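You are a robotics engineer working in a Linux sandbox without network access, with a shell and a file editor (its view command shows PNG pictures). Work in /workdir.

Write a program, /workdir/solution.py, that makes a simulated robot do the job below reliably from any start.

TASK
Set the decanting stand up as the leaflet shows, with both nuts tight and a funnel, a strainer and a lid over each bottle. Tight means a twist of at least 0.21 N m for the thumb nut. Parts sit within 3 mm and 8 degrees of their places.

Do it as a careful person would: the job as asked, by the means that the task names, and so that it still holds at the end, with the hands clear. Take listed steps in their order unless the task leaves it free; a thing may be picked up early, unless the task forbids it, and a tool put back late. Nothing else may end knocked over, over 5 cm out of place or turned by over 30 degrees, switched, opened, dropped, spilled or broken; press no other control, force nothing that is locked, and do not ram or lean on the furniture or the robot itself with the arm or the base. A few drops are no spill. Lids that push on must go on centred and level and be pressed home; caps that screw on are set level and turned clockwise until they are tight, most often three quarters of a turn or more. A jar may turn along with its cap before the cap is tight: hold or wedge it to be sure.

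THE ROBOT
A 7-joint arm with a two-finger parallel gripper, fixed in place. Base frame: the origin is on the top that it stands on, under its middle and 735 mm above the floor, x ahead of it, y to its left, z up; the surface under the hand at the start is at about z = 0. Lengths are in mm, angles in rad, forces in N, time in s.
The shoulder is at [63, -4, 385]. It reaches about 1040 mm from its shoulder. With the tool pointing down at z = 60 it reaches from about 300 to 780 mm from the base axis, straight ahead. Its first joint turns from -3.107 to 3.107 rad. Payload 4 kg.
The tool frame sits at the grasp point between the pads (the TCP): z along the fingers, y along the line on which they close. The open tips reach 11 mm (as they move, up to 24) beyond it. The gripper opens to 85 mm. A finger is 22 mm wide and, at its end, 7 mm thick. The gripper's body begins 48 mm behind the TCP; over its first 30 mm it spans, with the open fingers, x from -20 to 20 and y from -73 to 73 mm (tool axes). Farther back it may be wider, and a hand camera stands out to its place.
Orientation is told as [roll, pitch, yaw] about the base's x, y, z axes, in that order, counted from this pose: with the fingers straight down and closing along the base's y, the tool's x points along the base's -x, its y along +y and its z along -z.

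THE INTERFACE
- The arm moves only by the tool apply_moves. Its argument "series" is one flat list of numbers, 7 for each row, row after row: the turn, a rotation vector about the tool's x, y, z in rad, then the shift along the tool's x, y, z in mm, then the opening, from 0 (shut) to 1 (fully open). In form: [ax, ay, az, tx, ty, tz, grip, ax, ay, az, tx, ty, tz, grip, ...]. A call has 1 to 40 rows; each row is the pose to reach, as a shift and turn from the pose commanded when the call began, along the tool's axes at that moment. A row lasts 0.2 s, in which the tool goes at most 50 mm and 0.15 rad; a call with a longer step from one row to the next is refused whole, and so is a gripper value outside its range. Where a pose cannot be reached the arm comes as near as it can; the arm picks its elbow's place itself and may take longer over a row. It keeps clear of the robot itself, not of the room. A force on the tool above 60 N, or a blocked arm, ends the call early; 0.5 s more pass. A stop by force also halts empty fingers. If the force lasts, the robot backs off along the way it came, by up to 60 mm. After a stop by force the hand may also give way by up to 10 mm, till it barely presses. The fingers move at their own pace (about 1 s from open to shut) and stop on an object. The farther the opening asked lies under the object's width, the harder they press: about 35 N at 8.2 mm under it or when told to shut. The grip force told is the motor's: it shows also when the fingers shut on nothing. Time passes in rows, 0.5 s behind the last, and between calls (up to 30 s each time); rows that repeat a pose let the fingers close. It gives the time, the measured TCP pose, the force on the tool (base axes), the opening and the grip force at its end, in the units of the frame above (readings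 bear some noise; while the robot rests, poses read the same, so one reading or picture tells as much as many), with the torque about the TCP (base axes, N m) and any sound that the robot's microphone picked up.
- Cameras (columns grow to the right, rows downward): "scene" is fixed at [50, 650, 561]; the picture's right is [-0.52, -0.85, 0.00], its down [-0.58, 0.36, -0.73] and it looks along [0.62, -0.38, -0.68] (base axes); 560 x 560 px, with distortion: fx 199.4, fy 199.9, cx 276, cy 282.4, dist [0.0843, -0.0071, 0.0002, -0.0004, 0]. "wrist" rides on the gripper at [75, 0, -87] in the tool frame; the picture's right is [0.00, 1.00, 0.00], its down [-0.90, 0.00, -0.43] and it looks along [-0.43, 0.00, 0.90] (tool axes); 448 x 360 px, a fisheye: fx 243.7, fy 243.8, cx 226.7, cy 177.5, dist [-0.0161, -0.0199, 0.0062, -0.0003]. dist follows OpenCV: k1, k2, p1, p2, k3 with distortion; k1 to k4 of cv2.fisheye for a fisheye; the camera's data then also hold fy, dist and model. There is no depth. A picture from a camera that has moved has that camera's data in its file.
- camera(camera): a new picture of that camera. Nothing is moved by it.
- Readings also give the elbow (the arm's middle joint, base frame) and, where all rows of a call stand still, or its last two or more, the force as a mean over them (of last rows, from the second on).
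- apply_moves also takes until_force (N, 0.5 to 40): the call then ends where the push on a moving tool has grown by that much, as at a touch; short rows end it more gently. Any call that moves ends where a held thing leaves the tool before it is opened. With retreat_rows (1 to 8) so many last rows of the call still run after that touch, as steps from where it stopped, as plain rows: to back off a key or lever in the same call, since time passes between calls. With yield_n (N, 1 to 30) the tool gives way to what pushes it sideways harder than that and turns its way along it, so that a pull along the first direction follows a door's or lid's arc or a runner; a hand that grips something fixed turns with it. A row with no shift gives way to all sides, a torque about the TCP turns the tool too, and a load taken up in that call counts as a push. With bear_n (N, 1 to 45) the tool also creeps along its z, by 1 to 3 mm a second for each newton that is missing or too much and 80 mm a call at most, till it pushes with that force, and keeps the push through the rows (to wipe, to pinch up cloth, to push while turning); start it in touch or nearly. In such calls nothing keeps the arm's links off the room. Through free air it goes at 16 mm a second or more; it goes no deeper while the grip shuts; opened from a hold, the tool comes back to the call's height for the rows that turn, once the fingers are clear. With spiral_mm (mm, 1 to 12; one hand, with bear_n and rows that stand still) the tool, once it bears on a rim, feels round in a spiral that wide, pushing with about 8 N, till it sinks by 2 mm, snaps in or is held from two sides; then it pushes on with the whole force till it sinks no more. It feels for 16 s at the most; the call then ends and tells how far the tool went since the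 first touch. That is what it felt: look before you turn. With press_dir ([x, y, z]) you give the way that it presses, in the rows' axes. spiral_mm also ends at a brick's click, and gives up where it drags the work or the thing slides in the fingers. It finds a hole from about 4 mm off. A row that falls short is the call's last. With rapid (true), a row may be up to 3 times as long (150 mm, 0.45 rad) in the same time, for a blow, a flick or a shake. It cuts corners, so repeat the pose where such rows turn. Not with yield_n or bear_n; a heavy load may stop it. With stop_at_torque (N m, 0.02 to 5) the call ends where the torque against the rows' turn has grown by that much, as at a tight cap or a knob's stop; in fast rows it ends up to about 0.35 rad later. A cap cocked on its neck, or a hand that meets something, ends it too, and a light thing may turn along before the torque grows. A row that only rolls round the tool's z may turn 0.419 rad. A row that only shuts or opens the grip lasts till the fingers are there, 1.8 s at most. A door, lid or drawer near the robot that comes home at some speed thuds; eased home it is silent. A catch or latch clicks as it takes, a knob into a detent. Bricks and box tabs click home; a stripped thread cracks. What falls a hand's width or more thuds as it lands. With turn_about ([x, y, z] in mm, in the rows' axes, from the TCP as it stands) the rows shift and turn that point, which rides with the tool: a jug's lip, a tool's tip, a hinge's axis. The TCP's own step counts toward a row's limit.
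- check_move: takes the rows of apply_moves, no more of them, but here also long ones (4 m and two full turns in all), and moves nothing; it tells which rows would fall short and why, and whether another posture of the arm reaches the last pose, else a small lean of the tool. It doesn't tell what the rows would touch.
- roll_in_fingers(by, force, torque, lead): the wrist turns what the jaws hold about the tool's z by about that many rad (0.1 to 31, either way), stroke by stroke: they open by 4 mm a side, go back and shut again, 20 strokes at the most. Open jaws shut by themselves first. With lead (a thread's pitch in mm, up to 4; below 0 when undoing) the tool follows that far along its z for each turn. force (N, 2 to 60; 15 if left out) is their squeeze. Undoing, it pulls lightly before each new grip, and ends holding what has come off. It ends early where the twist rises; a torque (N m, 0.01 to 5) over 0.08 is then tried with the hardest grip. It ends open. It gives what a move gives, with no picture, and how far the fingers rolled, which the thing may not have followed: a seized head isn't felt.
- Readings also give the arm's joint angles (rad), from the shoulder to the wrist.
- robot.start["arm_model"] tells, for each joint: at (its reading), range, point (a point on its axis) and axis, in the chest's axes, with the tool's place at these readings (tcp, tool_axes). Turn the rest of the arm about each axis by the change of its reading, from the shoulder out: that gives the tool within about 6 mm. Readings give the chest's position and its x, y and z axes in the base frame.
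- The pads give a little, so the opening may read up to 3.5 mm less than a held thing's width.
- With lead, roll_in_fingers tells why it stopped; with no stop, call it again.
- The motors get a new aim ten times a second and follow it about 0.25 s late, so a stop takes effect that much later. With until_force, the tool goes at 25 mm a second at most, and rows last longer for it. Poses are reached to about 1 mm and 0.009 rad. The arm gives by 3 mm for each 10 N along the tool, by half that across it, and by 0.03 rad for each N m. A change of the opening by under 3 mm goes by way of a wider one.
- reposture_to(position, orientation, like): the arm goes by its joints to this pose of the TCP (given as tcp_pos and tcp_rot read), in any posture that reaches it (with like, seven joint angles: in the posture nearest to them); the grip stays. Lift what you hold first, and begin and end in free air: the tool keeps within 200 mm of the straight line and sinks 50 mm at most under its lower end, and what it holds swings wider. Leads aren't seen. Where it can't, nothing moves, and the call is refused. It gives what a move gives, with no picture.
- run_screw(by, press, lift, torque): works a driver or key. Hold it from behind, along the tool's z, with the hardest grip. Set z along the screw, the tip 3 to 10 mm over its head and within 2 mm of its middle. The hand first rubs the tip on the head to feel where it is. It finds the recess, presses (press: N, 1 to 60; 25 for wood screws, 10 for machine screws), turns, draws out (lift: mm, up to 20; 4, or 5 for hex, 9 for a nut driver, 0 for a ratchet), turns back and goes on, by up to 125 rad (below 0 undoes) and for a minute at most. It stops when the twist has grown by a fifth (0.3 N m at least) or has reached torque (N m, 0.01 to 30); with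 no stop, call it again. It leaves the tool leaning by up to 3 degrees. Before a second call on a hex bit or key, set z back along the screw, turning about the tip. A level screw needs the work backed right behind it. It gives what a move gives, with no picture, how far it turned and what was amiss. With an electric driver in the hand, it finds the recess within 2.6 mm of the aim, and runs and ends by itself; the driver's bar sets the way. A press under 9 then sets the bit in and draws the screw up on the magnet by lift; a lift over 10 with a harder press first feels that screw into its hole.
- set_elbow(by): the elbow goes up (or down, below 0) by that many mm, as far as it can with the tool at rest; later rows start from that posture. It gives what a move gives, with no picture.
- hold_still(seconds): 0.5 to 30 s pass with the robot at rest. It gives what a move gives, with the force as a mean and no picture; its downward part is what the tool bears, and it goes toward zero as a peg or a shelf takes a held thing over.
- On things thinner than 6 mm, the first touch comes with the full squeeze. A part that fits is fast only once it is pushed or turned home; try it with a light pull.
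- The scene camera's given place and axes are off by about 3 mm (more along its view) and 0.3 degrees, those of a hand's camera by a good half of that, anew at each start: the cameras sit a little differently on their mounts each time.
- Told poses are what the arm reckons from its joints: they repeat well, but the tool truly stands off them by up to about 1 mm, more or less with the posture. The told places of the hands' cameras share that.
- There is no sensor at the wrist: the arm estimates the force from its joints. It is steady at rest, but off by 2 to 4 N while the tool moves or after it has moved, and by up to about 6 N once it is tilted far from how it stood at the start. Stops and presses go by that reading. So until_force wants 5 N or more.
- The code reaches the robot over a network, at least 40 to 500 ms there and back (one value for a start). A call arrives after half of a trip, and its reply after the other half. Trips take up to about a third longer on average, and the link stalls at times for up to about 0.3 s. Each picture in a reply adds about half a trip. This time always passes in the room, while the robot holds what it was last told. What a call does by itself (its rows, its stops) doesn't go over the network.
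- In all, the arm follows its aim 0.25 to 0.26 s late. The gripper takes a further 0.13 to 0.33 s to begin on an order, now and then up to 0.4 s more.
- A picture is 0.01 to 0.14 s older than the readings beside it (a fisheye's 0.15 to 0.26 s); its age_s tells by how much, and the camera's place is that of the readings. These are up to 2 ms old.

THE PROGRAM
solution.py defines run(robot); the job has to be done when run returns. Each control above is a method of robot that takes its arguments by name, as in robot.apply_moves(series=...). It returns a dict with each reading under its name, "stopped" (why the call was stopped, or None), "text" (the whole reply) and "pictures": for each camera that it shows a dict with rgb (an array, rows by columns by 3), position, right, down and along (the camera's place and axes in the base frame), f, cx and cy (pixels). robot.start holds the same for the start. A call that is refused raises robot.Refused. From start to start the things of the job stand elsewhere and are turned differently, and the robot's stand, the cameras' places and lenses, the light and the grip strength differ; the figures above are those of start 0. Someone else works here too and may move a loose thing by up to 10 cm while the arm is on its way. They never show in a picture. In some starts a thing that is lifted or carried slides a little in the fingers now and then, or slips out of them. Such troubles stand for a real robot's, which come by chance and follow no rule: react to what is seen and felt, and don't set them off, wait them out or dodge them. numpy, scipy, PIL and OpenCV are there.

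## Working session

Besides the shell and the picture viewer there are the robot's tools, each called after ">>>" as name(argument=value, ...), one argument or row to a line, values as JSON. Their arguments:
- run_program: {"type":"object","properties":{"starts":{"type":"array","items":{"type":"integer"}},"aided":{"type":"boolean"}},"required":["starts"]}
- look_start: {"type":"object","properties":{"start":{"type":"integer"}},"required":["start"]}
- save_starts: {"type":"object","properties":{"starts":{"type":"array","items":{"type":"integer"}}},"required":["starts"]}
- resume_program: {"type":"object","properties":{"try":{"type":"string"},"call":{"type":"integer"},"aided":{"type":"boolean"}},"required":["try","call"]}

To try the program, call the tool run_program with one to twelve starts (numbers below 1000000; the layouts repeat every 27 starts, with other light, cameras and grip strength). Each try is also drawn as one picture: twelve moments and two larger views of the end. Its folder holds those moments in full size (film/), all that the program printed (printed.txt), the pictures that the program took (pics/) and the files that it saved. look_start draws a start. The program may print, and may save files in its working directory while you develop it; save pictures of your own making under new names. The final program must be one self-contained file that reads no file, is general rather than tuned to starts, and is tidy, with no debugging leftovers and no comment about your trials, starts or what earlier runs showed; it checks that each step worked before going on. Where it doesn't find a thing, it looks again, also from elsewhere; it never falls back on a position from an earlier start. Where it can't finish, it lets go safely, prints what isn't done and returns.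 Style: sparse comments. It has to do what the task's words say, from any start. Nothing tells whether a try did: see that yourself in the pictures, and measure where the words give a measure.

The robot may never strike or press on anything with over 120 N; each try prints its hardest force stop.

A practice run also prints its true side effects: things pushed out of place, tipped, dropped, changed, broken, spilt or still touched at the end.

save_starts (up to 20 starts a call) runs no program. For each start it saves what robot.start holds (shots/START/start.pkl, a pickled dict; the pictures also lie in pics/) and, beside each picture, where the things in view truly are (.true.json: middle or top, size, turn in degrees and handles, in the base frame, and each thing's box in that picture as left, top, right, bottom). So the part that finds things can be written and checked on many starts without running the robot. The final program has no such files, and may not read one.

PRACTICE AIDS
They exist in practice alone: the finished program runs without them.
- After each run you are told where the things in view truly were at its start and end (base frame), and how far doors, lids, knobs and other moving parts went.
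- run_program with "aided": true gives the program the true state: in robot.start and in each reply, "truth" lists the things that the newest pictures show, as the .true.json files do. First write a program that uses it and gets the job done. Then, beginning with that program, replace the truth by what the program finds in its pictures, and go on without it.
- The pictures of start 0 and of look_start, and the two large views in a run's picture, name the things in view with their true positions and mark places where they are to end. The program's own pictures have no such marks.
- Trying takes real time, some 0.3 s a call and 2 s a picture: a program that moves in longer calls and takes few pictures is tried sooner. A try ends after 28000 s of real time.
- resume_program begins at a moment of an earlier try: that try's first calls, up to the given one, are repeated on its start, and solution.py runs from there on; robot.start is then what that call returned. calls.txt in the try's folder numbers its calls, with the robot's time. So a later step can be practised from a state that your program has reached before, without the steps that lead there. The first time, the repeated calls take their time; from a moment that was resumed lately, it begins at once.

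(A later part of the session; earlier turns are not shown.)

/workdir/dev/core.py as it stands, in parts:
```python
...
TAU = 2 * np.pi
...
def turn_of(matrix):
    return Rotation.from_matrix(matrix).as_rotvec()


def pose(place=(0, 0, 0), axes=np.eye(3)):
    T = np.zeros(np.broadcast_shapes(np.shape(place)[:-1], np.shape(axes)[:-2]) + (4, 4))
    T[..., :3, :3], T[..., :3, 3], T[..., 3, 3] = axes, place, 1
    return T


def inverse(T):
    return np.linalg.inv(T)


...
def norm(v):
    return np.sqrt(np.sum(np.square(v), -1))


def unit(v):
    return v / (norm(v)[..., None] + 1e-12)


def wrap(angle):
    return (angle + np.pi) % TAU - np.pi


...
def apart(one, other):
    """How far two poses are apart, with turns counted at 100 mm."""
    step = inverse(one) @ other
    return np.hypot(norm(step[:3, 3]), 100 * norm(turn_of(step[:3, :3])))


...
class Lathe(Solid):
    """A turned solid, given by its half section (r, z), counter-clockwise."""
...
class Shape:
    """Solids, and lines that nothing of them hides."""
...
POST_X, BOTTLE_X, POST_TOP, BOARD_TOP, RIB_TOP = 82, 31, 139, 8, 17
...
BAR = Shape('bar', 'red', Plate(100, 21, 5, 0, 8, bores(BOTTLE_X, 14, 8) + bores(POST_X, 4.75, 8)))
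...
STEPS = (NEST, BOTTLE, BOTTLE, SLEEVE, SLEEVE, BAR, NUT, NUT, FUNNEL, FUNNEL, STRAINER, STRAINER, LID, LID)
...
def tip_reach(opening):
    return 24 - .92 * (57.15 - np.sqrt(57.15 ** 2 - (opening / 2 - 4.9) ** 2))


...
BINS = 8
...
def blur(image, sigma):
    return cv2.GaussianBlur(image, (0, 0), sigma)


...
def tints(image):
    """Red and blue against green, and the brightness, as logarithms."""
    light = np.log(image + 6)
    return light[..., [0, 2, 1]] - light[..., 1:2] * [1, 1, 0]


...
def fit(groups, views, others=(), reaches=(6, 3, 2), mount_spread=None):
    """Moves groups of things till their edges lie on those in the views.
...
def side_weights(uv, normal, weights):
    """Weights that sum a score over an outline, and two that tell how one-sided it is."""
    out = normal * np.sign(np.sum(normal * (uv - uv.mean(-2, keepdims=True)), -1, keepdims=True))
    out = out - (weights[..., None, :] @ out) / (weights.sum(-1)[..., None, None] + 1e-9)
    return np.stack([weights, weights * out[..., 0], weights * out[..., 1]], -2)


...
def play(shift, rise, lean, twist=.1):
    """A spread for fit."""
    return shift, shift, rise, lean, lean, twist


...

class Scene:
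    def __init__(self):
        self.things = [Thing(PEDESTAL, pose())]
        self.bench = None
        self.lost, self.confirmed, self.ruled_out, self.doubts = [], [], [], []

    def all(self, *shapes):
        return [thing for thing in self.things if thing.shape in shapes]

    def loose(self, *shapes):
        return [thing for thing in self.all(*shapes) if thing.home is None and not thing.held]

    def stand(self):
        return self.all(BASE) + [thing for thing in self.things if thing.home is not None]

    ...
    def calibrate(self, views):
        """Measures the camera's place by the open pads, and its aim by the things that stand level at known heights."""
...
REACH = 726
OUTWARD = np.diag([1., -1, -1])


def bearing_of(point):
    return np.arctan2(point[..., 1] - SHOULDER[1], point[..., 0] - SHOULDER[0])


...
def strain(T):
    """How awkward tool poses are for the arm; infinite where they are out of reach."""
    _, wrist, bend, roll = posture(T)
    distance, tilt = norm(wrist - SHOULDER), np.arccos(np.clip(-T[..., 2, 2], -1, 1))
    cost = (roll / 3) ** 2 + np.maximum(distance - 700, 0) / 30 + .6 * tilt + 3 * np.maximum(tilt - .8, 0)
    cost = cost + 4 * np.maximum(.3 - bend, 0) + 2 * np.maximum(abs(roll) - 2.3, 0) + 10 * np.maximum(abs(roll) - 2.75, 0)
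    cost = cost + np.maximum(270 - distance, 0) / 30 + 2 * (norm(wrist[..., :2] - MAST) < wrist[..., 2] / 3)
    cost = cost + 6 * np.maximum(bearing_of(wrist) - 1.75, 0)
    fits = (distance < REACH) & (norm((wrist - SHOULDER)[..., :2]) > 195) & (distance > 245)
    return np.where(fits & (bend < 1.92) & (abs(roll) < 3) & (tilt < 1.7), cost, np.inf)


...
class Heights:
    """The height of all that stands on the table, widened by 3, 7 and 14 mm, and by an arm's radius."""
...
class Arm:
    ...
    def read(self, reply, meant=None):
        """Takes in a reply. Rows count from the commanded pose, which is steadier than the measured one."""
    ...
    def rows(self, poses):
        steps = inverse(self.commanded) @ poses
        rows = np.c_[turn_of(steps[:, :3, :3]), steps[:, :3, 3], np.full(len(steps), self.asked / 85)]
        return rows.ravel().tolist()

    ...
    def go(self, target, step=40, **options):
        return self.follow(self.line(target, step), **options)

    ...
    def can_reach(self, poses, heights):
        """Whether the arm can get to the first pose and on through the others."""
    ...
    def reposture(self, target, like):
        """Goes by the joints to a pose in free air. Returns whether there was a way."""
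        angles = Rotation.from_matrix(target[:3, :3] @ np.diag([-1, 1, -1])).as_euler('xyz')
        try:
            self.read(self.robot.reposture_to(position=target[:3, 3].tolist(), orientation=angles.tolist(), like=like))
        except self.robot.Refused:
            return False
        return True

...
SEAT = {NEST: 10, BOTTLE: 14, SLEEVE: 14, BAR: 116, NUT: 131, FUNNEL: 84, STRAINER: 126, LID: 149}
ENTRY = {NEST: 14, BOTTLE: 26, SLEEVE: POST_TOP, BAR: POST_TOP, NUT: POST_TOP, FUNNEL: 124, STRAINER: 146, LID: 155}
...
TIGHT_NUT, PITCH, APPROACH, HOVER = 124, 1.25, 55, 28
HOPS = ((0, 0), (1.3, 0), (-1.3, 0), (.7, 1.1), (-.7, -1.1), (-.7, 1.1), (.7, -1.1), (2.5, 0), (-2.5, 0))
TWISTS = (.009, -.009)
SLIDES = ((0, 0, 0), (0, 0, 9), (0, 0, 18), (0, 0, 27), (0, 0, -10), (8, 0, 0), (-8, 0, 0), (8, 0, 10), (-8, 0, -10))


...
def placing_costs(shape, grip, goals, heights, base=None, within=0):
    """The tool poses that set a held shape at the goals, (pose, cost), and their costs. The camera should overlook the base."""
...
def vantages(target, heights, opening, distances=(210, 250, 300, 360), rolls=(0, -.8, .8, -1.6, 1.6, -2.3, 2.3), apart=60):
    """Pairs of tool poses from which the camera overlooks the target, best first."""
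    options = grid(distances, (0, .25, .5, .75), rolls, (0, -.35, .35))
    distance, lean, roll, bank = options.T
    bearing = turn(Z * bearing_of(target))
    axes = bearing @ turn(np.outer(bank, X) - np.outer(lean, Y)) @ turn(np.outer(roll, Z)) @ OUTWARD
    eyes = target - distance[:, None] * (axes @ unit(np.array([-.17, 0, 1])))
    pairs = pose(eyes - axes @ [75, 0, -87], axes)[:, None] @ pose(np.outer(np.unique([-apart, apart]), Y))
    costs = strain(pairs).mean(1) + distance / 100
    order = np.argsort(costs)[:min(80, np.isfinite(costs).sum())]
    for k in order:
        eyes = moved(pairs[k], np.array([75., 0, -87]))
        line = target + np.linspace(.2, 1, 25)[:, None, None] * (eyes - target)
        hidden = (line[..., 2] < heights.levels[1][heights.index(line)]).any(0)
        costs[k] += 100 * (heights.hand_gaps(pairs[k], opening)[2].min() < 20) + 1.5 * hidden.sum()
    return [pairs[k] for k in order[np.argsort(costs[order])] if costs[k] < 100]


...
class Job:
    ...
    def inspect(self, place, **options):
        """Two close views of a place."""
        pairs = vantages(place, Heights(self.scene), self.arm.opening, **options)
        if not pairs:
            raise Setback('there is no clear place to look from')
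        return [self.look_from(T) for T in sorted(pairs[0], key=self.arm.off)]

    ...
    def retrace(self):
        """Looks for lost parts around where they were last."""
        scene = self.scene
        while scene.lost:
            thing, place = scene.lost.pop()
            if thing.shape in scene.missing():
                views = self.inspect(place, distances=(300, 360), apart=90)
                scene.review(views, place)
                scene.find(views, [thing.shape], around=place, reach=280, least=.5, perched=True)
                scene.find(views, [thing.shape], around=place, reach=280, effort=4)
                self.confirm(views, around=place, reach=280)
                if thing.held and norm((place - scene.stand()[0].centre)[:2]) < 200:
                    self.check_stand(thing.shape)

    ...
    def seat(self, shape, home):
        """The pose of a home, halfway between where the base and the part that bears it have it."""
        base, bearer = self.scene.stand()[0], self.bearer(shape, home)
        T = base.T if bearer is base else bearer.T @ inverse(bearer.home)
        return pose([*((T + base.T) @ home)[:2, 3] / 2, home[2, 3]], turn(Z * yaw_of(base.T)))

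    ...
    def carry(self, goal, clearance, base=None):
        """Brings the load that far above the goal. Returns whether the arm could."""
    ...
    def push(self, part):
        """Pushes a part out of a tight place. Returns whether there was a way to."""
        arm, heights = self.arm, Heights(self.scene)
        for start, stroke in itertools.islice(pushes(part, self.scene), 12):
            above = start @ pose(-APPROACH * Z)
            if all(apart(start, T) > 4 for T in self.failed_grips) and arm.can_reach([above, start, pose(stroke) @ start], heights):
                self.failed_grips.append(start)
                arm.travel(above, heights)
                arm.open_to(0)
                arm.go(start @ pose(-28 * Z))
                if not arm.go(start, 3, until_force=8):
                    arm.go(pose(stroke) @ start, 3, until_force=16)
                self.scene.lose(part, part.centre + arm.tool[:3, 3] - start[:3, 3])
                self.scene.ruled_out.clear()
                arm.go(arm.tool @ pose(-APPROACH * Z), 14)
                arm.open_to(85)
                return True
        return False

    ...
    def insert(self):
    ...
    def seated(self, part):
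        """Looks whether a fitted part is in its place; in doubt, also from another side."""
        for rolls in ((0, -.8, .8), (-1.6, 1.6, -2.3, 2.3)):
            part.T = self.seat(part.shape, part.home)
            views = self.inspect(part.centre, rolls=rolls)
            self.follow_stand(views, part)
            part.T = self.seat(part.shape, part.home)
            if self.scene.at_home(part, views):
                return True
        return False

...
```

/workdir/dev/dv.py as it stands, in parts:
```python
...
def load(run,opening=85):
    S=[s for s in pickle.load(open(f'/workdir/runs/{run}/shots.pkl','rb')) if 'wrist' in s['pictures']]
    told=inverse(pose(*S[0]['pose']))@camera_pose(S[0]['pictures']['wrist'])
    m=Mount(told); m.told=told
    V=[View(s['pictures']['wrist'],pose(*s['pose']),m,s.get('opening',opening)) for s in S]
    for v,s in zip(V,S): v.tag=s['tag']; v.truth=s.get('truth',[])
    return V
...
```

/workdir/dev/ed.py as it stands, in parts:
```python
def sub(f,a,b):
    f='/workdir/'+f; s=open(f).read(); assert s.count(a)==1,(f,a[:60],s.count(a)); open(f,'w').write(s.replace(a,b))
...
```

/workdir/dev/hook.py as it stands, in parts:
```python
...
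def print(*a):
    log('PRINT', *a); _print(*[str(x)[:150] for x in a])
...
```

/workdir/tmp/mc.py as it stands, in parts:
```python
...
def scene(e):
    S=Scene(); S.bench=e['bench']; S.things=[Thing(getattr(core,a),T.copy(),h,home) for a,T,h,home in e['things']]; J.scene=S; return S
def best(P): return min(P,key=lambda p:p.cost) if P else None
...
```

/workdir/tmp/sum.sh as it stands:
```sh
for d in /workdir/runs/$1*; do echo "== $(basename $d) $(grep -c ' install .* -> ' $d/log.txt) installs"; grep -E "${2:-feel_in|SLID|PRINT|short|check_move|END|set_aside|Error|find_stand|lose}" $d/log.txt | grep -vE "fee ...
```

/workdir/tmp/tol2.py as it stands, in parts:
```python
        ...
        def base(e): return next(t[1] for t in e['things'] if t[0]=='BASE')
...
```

```bash
cd /workdir && export OPENBLAS_NUM_THREADS=1; python3 tmp/tol.py 040 2>&1 | cut -c1-190 | head -20; sh tmp/sum.sh 040 'feel_in|SLID|short|check_move|Error|find_stand' 130 | head -70
```

```text
040_start141 nes0.0 bot0.5 bot0.5 sle0.5 sle0.5 fun0.5 fun0.5 bar0.0 nut0.5 nut0.5 cup0.5 cup0.5 lid0.5 lid0.5
040_start142 nes0.0 bot1.0 bot1.0 sle0.0 sle1.0 fun1.0 fun1.0 bar1.0 nut0.0 nut1.0 cup1.0 cup1.4 lid1.0 lid1.4
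040_start143 nes1.0 bot1.0 bot1.2 sle1.1 sle0.3 fun1.1 fun2.0 bar1.0 nut1.1 nut0.7 cup1.1 cup1.0 lid1.1 lid0.4
040_start144 nes0.0 bot0.1 bot1.0 sle0.1 sle1.0 fun0.1 fun0.9 bar0.0 nut0.9 nut0.1 cup0.1 cup0.9 lid0.9 lid0.9
040_start145 nes1.0 bot1.2 bot1.1 sle0.9 sle0.1 fun0.4 fun0.9 bar1.0 nut0.1 nut0.1 cup0.4 cup0.9 lid0.4 lid1.3
040_start146 nes1.0 bot1.5 bot1.7 sle0.8 sle0.8 fun0.7 fun1.7 bar1.0 nut0.3 nut0.8 cup0.7 cup1.6 lid1.6 lid1.6
040_start147 nes1.4 bot2.2 bot1.4 sle1.0 sle1.0 fun1.0 fun1.4 bar1.0 nut0.0 nut1.0 cup1.0 cup0.0 lid0.0 lid1.0
040_start148 nes0.0 bot0.6 bot1.1 sle1.1 sle1.4 fun0.6 fun0.4 bar0.0 nut0.4 nut1.2 cup0.4 cup2.0 lid0.4 lid1.6
040_start149 nes1.0 bot1.4 bot1.6 sle0.9 sle0.3 fun0.4 fun1.6 bar1.0 nut0.3 nut1.3 cup0.4 cup1.9 lid1.9 lid0.4
040_start150 nes0.0 bot1.0 bot0.1 sle1.0 sle1.1 fun0.1 fun0.9 bar1.0 nut1.1 nut0.1 cup1.1 cup1.9 lid1.5 lid0.9
040_start151 nes1.4 bot1.6 bot1.3 sle1.8 sle0.5 fun1.6 fun1.3 bar1.4 nut0.6 nut1.1 cup0.8 cup1.6 lid1.3 lid1.6
bottle nest          11 mean [0.55 0.08 0.33 0.13 0.   0.62] sd [0.55 0.34 0.41 0.66 0.   0.58] max 1.4
open frosted bottle  22 mean [ 0.77  0.03 -0.13  0.07  0.    1.09] sd [0.63 0.68 0.7  0.97 0.   0.5 ] max 2.2
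spacer sleeve        22 mean [ 0.2   0.02 -0.37 -0.    0.    0.79] sd [0.67 0.57 0.52 0.63 0.   0.44] max 1.8
cup funnel           22 mean [ 0.45  0.07 -0.07  0.05  0.    0.91] sd [0.75 0.57 0.72 0.75 0.   0.52] max 2.0
funnel bar           11 mean [ 0.22 -0.1   0.5   0.06  0.    0.76] sd [0.63 0.61 0.45 0.6  0.   0.48] max 1.4
thumb nut            22 mean [0.05 0.09 0.06 0.04 0.   0.61] sd [0.57 0.46 0.36 0.64 0.   0.42] max 1.3
strainer cup         22 mean [0.12 0.18 0.06 0.06 0.   0.95] sd [0.85 0.69 0.82 0.74 0.   0.57] max 2.0
dust lid             22 mean [0.09 0.11 0.09 0.12 0.   1.01] sd [0.77 0.83 0.82 0.78 0.   0.53] max 1.9
{'name': 'steel stand base', 'centre': [452.0, 247.0, 70.0], 'size': [200.0, 90.0, 139.0], 'yaw': -77.0, 'tilt': 0, 'foot_top_z': [0.0, 139.0]}
== 040_start141 14 installs
c104 travel short [251. 325.7 226.2]t0 [403. 250.6 209.7]t0 178 [0.794, 0.527, 0.237, 1.874, -0.175, 0.761, 0.311]
c150 feelt45 12 3 -> True bottle 9.4 9.4 9.5 9.5 0.5 err [-1.5 0.4 0.8]
== 040_start142 14 installs
c87 feelt0 12 3 -> True bottle 10.5 0.3 err [-0.1 0.3 -0.3]
c115 feelt0 12 3 -> True bottle 9.4 0.5 err [ 0.1 0.2 -0.5]
== 040_start143 14 installs
c353 feelt0 40 3 -> True funnel 6.4 0.0 err [ 0.5 0.8 -0. ]
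== 040_start144 14 installs
c373 travel short [454. -24.4 73.6]t22 [629. 232.4 172.7]t8 332 [0.321, 0.866, -0.066, 1.311, -0.01, 0.848, 0.848]
c506 feelt0 6 3 -> False lid 10.2 9.6 err [ 0.4 0.7 -9.6]
c508 weigh_up v132 -> None [-3.6 -0.2 42.7]t9 0.70 SLID
== 040_start145 14 installs
c192 feelt0 23 3 -> True bar 7.8 -0.4 err [-0.8 0.4 0.4]
== 040_start146 14 installs
c88 feelt0 12 3 -> True bottle 10.8 0.4 err [ 0.1 -0.1 -0.4]
== 040_start147 14 installs
c147 check_move would fall short: row 11, 12, 13, 14 (row 11: joint 7 at its end (1 is at the shoulder); short by 3.0 mm and 0.436
== 040_start148 14 installs
== 040_start149 14 installs
c140 feelt0 12 3 -> True bottle 9.8 9.3 9.9 10.4 -0.9 err [-0.5 0.4 0.9]
c212 weigh_up v59 -> None [-0.6 0.1 26.6]t3 0.78 SLID
c282 check_move would fall short: row 11, 12, 13, 14 (row 11: joint 7 at its end (1 is at the shoulder); short by 2.0 mm and 0.175
c461 travel short [423.1 295. 218.2]t0 [490.4 234. 204.6]t0 93 [0.449, 0.648, -0.068, 1.644, 0.049, 0.85, -0.051]
== 040_start150 14 installs
c119 check_move would fall short: row 3, 4, 5, 6 (row 3: joint 4 at its end (1 is at the shoulder); short by 34.0 mm and 0.262 rad
c143 feelt56 12 3 -> True bottle 11.2 11.1 12.8 12.8 0.9 err [-1.5 0.1 0.6]
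c225 feelt0 23 3 -> True bar 7.5 7.3 7.6 7.3 -0.4 err [-0.1 -0.5 0.4]
c490 feelt0 6 3 -> True lid 3.2 3.1 3.0 err [ 1.5 0.1 -3. ]
== 040_start151 14 installs
c235 feelt0 23 3 -> True bar 6.4 -0.2 err [ 0.2 -0.3 0.2]
c384 check_move would fall short: row 9, 10, 11, 12 (row 9: joint 7 at its end (1 is at the shoulder); short by 0.0 mm and 0.367 r
```

```bash
cd /workdir && awk 'length>120 {print FILENAME":"FNR": "$0}' src/*.py; python3 -m pyflakes dev/core.py 2>&1 | head
```

```text
src/b_shapes.py:170: BOTTLE = Shape('bottle', 'grey', Lathe([(0, 0), (14, 0), (14, 59), (9.1, 66.7), (9.1, 80), (7.5, 80), (7.5, 2), (0, 2)]),
src/b_shapes.py:174: STRAINER = Shape('strainer', 'grey', Lathe([(0, 0), (17.5, 0), (18.5, 1), (18.5, 29), (16.9, 29), (16.9, 1.8), (0, 1.8)]))
src/c_view.py:100:         maps = [np.minimum(4 * blur(edge * np.exp(3 * np.cos(2 * angle - k * TAU / BINS) - 3), 1.5), 100) for k in range(BINS)]
src/d_search.py:28:             self.tints[colour] = (255 * blur((self.view.colours[colour] & self.open).astype(np.float32), 2)).astype(np.uint8)
src/d_search.py:86:     rise = floor - (axes[:, 2] @ (shape.skin[::5] - shape.centre).T).min(1) + (RIB_TOP - BOARD_TOP) * (shape is BAR and 4 < floor < 9)
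src/d_search.py:100:         tally = side_weights(uv, unit(along[..., ::-1] * [1, -1]), weights).astype(np.float32) @ clue.maps[bins[..., None], v, u]
src/e_scene.py:86:             refuted = any(other.shape is thing.shape and norm(other.centre - thing.centre) < 30 for other in self.ruled_out)
src/e_scene.py:104:         fit([([thing], play(3, .1, .001, .03)) for thing in level], views, self.things, (5, 3, 2), play(.02, .02, .004, .004))
src/e_scene.py:148:         earlier = [doubt.sure for doubt in self.doubts if doubt.shape is part.shape and norm(doubt.centre - best.centre) < 5]
src/f_room.py:32:     cost = cost + 4 * np.maximum(.3 - bend, 0) + 2 * np.maximum(abs(roll) - 2.3, 0) + 10 * np.maximum(abs(roll) - 2.75, 0)
src/f_room.py:109:     return np.array([bearing, norm(wrist[:2]), T[2, 3], *turn_of(lean)[:2], roll + wrap(turn_of(lean.T @ axes)[2] - roll)])
src/g_arm.py:19:         self.tool = pose(reply['tcp_pos'], Rotation.from_euler('xyz', reply['tcp_rot']).as_matrix() @ np.diag([-1, 1, -1]))
src/g_arm.py:34:             stopped = self.read(self.robot.apply_moves(series=self.rows(np.concatenate([part, part[-1:]])), **options), part[-1])
src/g_arm.py:67:         """Up, round the shoulder at the least height that clears all, and down to the target; None if a wall is in the way."""
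src/g_arm.py:90:             return way is not None and 'fall short' not in self.robot.check_move(series=self.rows(np.vstack([way, poses])))['text']
src/h_plan.py:87:     """The tool poses that set a held shape at the goals, (pose, cost), and their costs. The camera should overlook the base."""
src/h_plan.py:115:     near = sorted((thing for thing in scene.loose(*STEPS) if thing is not part and norm(thing.centre - part.centre) < 190),
src/h_plan.py:149:             starts.append(pose((part.centre + back * way) * [1, 1, 0] + height * Z - tip_reach(0) * axes[:, :, 2], axes))
src/h_plan.py:193:     upright = [(resting(shape, spot, 0, swing), 2 * abs(np.cos(swing))) for spot, swing in ways[::4 if shape.round else 1]]
src/h_plan.py:214: def vantages(target, heights, opening, distances=(210, 250, 300, 360), rolls=(0, -.8, .8, -1.6, 1.6, -2.3, 2.3), apart=60):
src/i_job.py:49:         views = [self.inspect(scene.stand()[0].centre - 40 * Z, rolls=[roll], apart=0)[0] for roll in (-2.3, -.8, .8, 2.3)]
src/i_job.py:180:         """Measures how the load sits in the fingers: much as it was gripped, unless it has plainly slid or was jolted."""
src/i_job.py:198:         """Tool poses that have the load at the goal, and their costs; at a price, it may be let go a little too high."""
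src/i_job.py:200:         poses, costs = placing_costs(load.shape, self.grip._replace(T=inverse(load.T)), goals, Heights(self.scene), base, 2)
src/i_job.py:217:         if not self.carry(self.seat(shape, home), max(ENTRY[shape], POST_TOP) + HOVER - SEAT[shape], self.scene.stand()[0]):
src/i_job.py:265:             if all(apart(start, T) > 4 for T in self.failed_grips) and arm.can_reach([above, start, pose(stroke) @ start], heights):
src/i_job.py:397:         """Turns the nut between the fingers. Returns by how much, and whether the twist rose to the torque asked for."""
python3.13: No module named pyflakes
```

```bash
cd /workdir && export OPENBLAS_NUM_THREADS=1 && cp -r src tmp/src_040 && cp dev/core.py tmp/core_040.py && python3 - <<'E'
import sys; sys.path.insert(0,'dev')
from ed import *
sub('src/b_shapes.py',"""BOTTLE = Shape('bottle', 'grey', Lathe([(0, 0), (14, 0), (14, 59), (9.1, 66.7), (9.1, 80), (7.5, 80), (7.5, 2), (0, 2)]),
               lines""","""BOTTLE = Shape('bottle', 'grey', Lathe([(0, 0), (14, 0), (14, 59), (9.1, 66.7), (9.1, 80), (7.5, 80), (7.5, 2),
                                        (0, 2)]), lines""")
sub('src/b_shapes.py',"(16.9, 29), (16.9, 1.8), (0, 1.8)]))","(16.9, 29), (16.9, 1.8),\n                                            (0, 1.8)]))")
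sub('src/c_view.py',"""        maps = [np.minimum(4 * blur(edge * np.exp(3 * np.cos(2 * angle - k * TAU / BINS) - 3), 1.5), 100) for k in range(BINS)]
""","""        maps = [np.minimum(4 * blur(edge * np.exp(3 * np.cos(2 * angle - k * TAU / BINS) - 3), 1.5), 100)
                for k in range(BINS)]
""")
sub('src/d_search.py',"""            self.tints[colour] = (255 * blur((self.view.colours[colour] & self.open).astype(np.float32), 2)).astype(np.uint8)
""","""            patches = (self.view.colours[colour] & self.open).astype(np.float32)
            self.tints[colour] = (255 * blur(patches, 2)).astype(np.uint8)
""")
sub('src/d_search.py',"""    rise = floor - (axes[:, 2] @ (shape.skin[::5] - shape.centre).T).min(1) + (RIB_TOP - BOARD_TOP) * (shape is BAR and 4 < floor < 9)
""","""    ribs = RIB_TOP - BOARD_TOP if shape is BAR and 4 < floor < 9 else 0
    rise = floor + ribs - (axes[:, 2] @ (shape.skin[::5] - shape.centre).T).min(1)
""")
sub('src/d_search.py',"""        tally = side_weights(uv, unit(along[..., ::-1] * [1, -1]), weights).astype(np.float32) @ clue.maps[bins[..., None], v, u]
""","""        sides = side_weights(uv, unit(along[..., ::-1] * [1, -1]), weights).astype(np.float32)
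        tally = sides @ clue.maps[bins[..., None], v, u]
""")
sub('src/e_scene.py',"""            refuted = any(other.shape is thing.shape and norm(other.centre - thing.centre) < 30 for other in self.ruled_out)
""","""            refuted = any(same(thing, other, 30) for other in self.ruled_out)
""")
sub('src/e_scene.py',"""        earlier = [doubt.sure for doubt in self.doubts if doubt.shape is part.shape and norm(doubt.centre - best.centre) < 5]
""","""        earlier = [doubt.sure for doubt in self.doubts if same(doubt, best, 5)]
""")
sub('src/e_scene.py',"""class Scene:
""","""def same(one, other, within):
    return one.shape is other.shape and norm(one.centre - other.centre) < within


class Scene:
""")
sub('src/e_scene.py',"""        fit([([thing], play(3, .1, .001, .03)) for thing in level], views, self.things, (5, 3, 2), play(.02, .02, .004, .004))
""","""        groups = [([thing], play(3, .1, .001, .03)) for thing in level]
        fit(groups, views, self.things, (5, 3, 2), play(.02, .02, .004, .004))
""")
sub('src/f_room.py',"""    cost = cost + 4 * np.maximum(.3 - bend, 0) + 2 * np.maximum(abs(roll) - 2.3, 0) + 10 * np.maximum(abs(roll) - 2.75, 0)
""","""    cost = cost + 2 * np.maximum(abs(roll) - 2.3, 0) + 10 * np.maximum(abs(roll) - 2.75, 0)
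""")
sub('src/f_room.py',"    cost = cost + 6 * np.maximum(bearing_of(wrist) - 1.75, 0)\n","    cost = cost + 4 * np.maximum(.3 - bend, 0) + 6 * np.maximum(bearing_of(wrist) - 1.75, 0)\n")
sub('src/f_room.py',"""    return np.array([bearing, norm(wrist[:2]), T[2, 3], *turn_of(lean)[:2], roll + wrap(turn_of(lean.T @ axes)[2] - roll)])
""","""    roll = roll + wrap(turn_of(lean.T @ axes)[2] - roll)
    return np.array([bearing, norm(wrist[:2]), T[2, 3], *turn_of(lean)[:2], roll])
""")
sub('src/f_room.py',"OUTWARD = np.diag([1., -1, -1])\n","OUTWARD, UNTURNED = np.diag([1., -1, -1]), np.diag([-1., 1, -1])\n")
sub('src/g_arm.py',"as_matrix() @ np.diag([-1, 1, -1]))","as_matrix() @ UNTURNED)")
sub('src/g_arm.py',"target[:3, :3] @ np.diag([-1, 1, -1]))","target[:3, :3] @ UNTURNED)")
sub('src/g_arm.py',"""            stopped = self.read(self.robot.apply_moves(series=self.rows(np.concatenate([part, part[-1:]])), **options), part[-1])
""","""            series = self.rows(np.concatenate([part, part[-1:]]))
            stopped = self.read(self.robot.apply_moves(series=series, **options), part[-1])
""")
sub('src/g_arm.py','''"""Up, round the shoulder at the least height that clears all, and down to the target; None if a wall is in the way."""''','''"""Up, round the shoulder at the least height that clears all, and down; None if a wall is in the way."""''')
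sub('src/g_arm.py',"""        try:
            return way is not None and 'fall short' not in self.robot.check_move(series=self.rows(np.vstack([way, poses])))['text']
""","""        if way is None:
            return False
        try:
            return 'fall short' not in self.robot.check_move(series=self.rows(np.vstack([way, poses])))['text']
""")
sub('src/h_plan.py','''"""The tool poses that set a held shape at the goals, (pose, cost), and their costs. The camera should overlook the base."""''','''"""The tool poses that set a held shape at the goals, and their costs. The camera should overlook the base."""''')
sub('src/h_plan.py',"""    near = sorted((thing for thing in scene.loose(*STEPS) if thing is not part and norm(thing.centre - part.centre) < 190),
                  key=lambda thing: norm(thing.centre - part.centre))
""","""    distances = {thing: norm(thing.centre - part.centre) for thing in scene.loose(*STEPS) if thing is not part}
    near = sorted((thing for thing in distances if distances[thing] < 190), key=distances.get)
""")
sub('src/h_plan.py',"""            starts.append(pose((part.centre + back * way) * [1, 1, 0] + height * Z - tip_reach(0) * axes[:, :, 2], axes))
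""","""            tips = (part.centre + back * way) * [1, 1, 0] + height * Z
            starts.append(pose(tips - tip_reach(0) * axes[:, :, 2], axes))
""")
sub('src/h_plan.py',"""2 * abs(np.cos(swing))) for spot, swing in ways[::4 if shape.round else 1]]
""","""2 * abs(np.cos(swing)))
               for spot, swing in ways[::4 if shape.round else 1]]
""")
sub('src/h_plan.py',"""def vantages(target, heights, opening, distances=(210, 250, 300, 360), rolls=(0, -.8, .8, -1.6, 1.6, -2.3, 2.3), apart=60):
""","""def vantages(target, heights, opening, distances=(210, 250, 300, 360), rolls=FRONT + SIDES, aside=60):
""")
sub('src/h_plan.py',"np.unique([-apart, apart])","np.unique([-aside, aside])")
sub('src/h_plan.py',"TWISTS = (.009, -.009)\n","TWISTS = (.009, -.009)\nFRONT, SIDES = (0, -.8, .8), (-1.6, 1.6, -2.3, 2.3)\n")
sub('src/i_job.py',"for rolls in ((0, -.8, .8), (-1.6, 1.6, -2.3, 2.3)):","for rolls in (FRONT, SIDES):")
sub('src/i_job.py',"distances=(300, 360), apart=90)","distances=(300, 360), aside=90)")
sub('src/i_job.py',"""        views = [self.inspect(scene.stand()[0].centre - 40 * Z, rolls=[roll], apart=0)[0] for roll in (-2.3, -.8, .8, 2.3)]
        scene.calibrate(views)
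""","""        place = scene.stand()[0].centre - 40 * Z
        scene.calibrate([self.inspect(place, rolls=[roll], aside=0)[0] for roll in (-2.3, -.8, .8, 2.3)])
""")
sub('src/i_job.py','''"""Measures how the load sits in the fingers: much as it was gripped, unless it has plainly slid or was jolted."""''','''"""Measures how the load sits in the fingers: much as it was gripped, unless it was jolted or plainly slid."""''')
sub('src/i_job.py','''"""Tool poses that have the load at the goal, and their costs; at a price, it may be let go a little too high."""''','''"""Tool poses that have the load at the goal, and their costs; at a price, it may be let go a little high."""''')
sub('src/i_job.py',"""        poses, costs = placing_costs(load.shape, self.grip._replace(T=inverse(load.T)), goals, Heights(self.scene), base, 2)
""","""        grip = self.grip._replace(T=inverse(load.T))
        poses, costs = placing_costs(load.shape, grip, goals, Heights(self.scene), base, 2)
""")
sub('src/i_job.py',"""        if not self.carry(self.seat(shape, home), max(ENTRY[shape], POST_TOP) + HOVER - SEAT[shape], self.scene.stand()[0]):
""","""        clearance = max(ENTRY[shape], POST_TOP) + HOVER - SEAT[shape]
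        if not self.carry(self.seat(shape, home), clearance, self.scene.stand()[0]):
""")
sub('src/i_job.py',"""            above = start @ pose(-APPROACH * Z)
            if all(apart(start, T) > 4 for T in self.failed_grips) and arm.can_reach([above, start, pose(stroke) @ start], heights):
""","""            above, end = start @ pose(-APPROACH * Z), pose(stroke) @ start
            if all(apart(start, T) > 4 for T in self.failed_grips) and arm.can_reach([above, start, end], heights):
""")
sub('src/i_job.py',"arm.go(pose(stroke) @ start, 3, until_force=16)","arm.go(end, 3, until_force=16)")
sub('src/i_job.py','''"""Turns the nut between the fingers. Returns by how much, and whether the twist rose to the torque asked for."""''','''"""Turns the nut between the fingers. Returns by how much, and whether the twist rose to the given torque."""''')
E
python3 dev/build.py hook; awk 'length>120 {print FILENAME":"FNR": "$0}' src/*.py; grep -n "apart=" src/*.py dev/hook.py dev/stress.py; python3 - <<'E'
import ast,builtins,collections
src=open('/workdir/dev/core.py').read(); t=ast.parse(src)
names=collections.Counter(n.id for n in ast.walk(t) if isinstance(n,ast.Name) and isinstance(n.ctx,ast.Load)); attrs=collections.Counter(n.attr for n in ast.walk(t) if isinstance(n,ast.Attribute) and isinstance(n.ctx,ast.Load))
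for n in ast.walk(t):
    if isinstance(n,(ast.FunctionDef,ast.ClassDef)) and not names[n.name] and not attrs[n.name] and not n.name.startswith('__'): print('unused def',n.name)
    if isinstance(n,ast.FunctionDef):
        loads={x.id for x in ast.walk(n) if isinstance(x,ast.Name) and isinstance(x.ctx,ast.Load)}
        for x in {x.id for x in ast.walk(n) if isinstance(x,ast.Name) and isinstance(x.ctx,ast.Store)}|{a.arg for a in n.args.args}:
            if x not in loads and x not in('_','self'): print('unused',n.name,x)
for n in t.body:
    if isinstance(n,ast.Assign):
        for x in ast.walk(n.targets[0]):
            if isinstance(x,ast.Name) and not names[x.id]: print('unused const',x.id)
E
python3 tmp/st3.py | cut -c1-120; cat tmp/mc.sh; sed -n 1,12p tmp/mc.py | cut -c1-200
```

```text
1960 lines
038_start1036 79 True [265.5  358.14   7.13] [-0.  0.  1.] [-0. -0. -1.] 0.54 0.57
038_start1036 153 True [265.3  358.2    7.04] [-0.02  0.16  0.99] [-0. -0. -1.] 0.58 0.42
038_start1036 227 True [265.35 358.2    7.68] [ 0.01 -0.03 -1.  ] [-0.03 -0.04 -1.  ] 0.59 0.53
038_start1101 95 True [387.33 192.05  18.38] [-0.94  0.35  0.02] [-0.93  0.36  0.01] 0.66 0.97
038_start1101 100 True [601.15 100.47  13.97] [0. 0. 1.] [ 0. -0. -1.] 0.53 1.0
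038_start1101 106 True [565.62 365.43  22.77] [0. 0. 1.] [0. 0. 1.] 0.62 0.69
029_start125 122 True [677.15 298.31  26.52] [-0.39 -0.92  0.02] [-0.38 -0.92  0.01] 0.74 0.63
029_start119 160 True [409.16 463.34  18.42] [-0.21 -0.98 -0.04] [ 0.16  0.99 -0.02] 0.74 0.98
98 0
cd /workdir; export OPENBLAS_NUM_THREADS=1; rm -f tmp/mc_*.pkl; (timeout ${2:-300} python3 tmp/mc.py $1 1 400 > tmp/mc1.txt 2>&1 &  timeout ${2:-300} python3 tmp/mc.py $1 2 400 > tmp/mc2.txt 2>&1; wait); cat tmp/mc1.txt tmp/mc2.txt | awk '{k=$4" "$5; n[k]++; if($1=="BAD")b[k]++} END{for(k in n) print k,n[k],b[k]+0}' | sort | tr '\n' ';'; echo; grep -h BAD tmp/mc[12].txt | sed -E 's/ +/ /g' | cut -c4-150; tail -1 tmp/mc1.txt
import sys,glob; sys.path.insert(0,'/workdir/dev')
from dv import *
mode,seed,N=sys.argv[1],int(sys.argv[2]),int(sys.argv[3]); rng=np.random.default_rng(seed)
SC=pickle.load(open('/workdir/tmp/scenes.pkl','rb'))
REST={NEST:[0,180,180],BAR:[0],BOTTLE:[0,90,90,90],SLEEVE:[90],NUT:[0,180,180,90],FUNNEL:[180,62,62],STRAINER:[0,90,180],LID:[0,143]}
J=Job.__new__(Job)
def scene(e):
    S=Scene(); S.bench=e['bench']; S.things=[Thing(getattr(core,a),T.copy(),h,home) for a,T,h,home in e['things']]; J.scene=S; return S
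def best(P): return min(P,key=lambda p:p.cost) if P else None
def shift(S,part):
    H=Heights(S,[part])
    for stage,goals in enumerate(spare_places(part,part.tilt,S)):
```

```bash
cd /workdir && grep -h "roll_in_fingers" runs/040_start14[12]/log.txt | cut -c1-210; echo; cat runs/0{39,40}_*/log.txt | grep "roll_in_fingers" | sed -E 's/.*\] [0-9.]+ (.*)/\1/; s/[0-9.]+/N/g' | sort | uniq -c
```

```text
[ 833 c288 t493] roll_in_fingers 12.008 [294.7, 221.4, 155.9] 45.1 None 
[ 909 c290 t545] roll_in_fingers 12.008 [294.1, 221.4, 152.4] 44.8 None 
[1014 c292 t606] roll_in_fingers 12.008 [294.5, 220.7, 149.5] 44.8 None 
[1045 c294 t669] roll_in_fingers 2.129 [294.7, 221.6, 149.3] 45.1 the twist at the wrist rose to the torque asked for 
[1068 c296 t688] roll_in_fingers 0.035 [294.2, 220.9, 149.9] 42.1 the twist at the wrist rose to the torque asked for 
[1098 c297 t700] roll_in_fingers 0.192 [293.7, 221.1, 149.3] 42.4 the twist at the wrist rose to the torque asked for 
[1236 c333 t779] roll_in_fingers 12.008 [230.9, 372.6, 155.0] 42.1 None 
[1313 c335 t830] roll_in_fingers 12.008 [230.8, 372.8, 153.1] 42.1 None 
[1425 c337 t890] roll_in_fingers 12.008 [231.2, 372.5, 150.9] 42.1 None 
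[1457 c339 t951] roll_in_fingers 2.112 [230.8, 373.0, 149.1] 42.1 the twist at the wrist rose to the torque asked for 
[1476 c341 t970] roll_in_fingers 0.035 [231.2, 372.7, 150.0] 42.1 the twist at the wrist rose to the torque asked for 
[1498 c342 t982] roll_in_fingers 0.349 [231.6, 373.0, 149.6] 42.1 None 
[ 691 c241 t389] roll_in_fingers 12.008 [257.0, 314.2, 155.2] 44.4 None 
[ 761 c243 t440] roll_in_fingers 12.008 [257.0, 314.0, 152.4] 44.0 None 
[ 861 c245 t501] roll_in_fingers 12.008 [256.6, 314.0, 149.2] 44.0 None 
[ 895 c247 t563] roll_in_fingers 1.763 [256.8, 313.9, 148.9] 42.0 the twist at the wrist rose to the torque asked for 
[ 914 c249 t581] roll_in_fingers 0.017 [256.9, 314.1, 150.3] 42.0 the twist at the wrist rose to the torque asked for 
[ 934 c250 t593] roll_in_fingers 0.122 [257.0, 314.4, 149.6] 42.0 the twist at the wrist rose to the torque asked for 
[1075 c286 t664] roll_in_fingers 12.008 [420.8, 313.5, 155.4] 42.0 None 
[1151 c288 t715] roll_in_fingers 12.008 [420.9, 312.8, 152.8] 42.0 None 
[1243 c290 t776] roll_in_fingers 12.008 [420.8, 313.3, 150.5] 42.0 None 
[1276 c292 t837] roll_in_fingers 1.885 [420.8, 312.5, 149.0] 42.0 the twist at the wrist rose to the torque asked for 
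[1298 c294 t855] roll_in_fingers 0.017 [421.0, 313.4, 150.4] 42.0 the twist at the wrist rose to the torque asked for 
[1317 c295 t867] roll_in_fingers 0.017 [421.0, 313.3, 149.9] 42.0 the twist at the wrist rose to the torque asked for 

    137 None 
    127 the twist at the wrist rose to the torque asked for 
```

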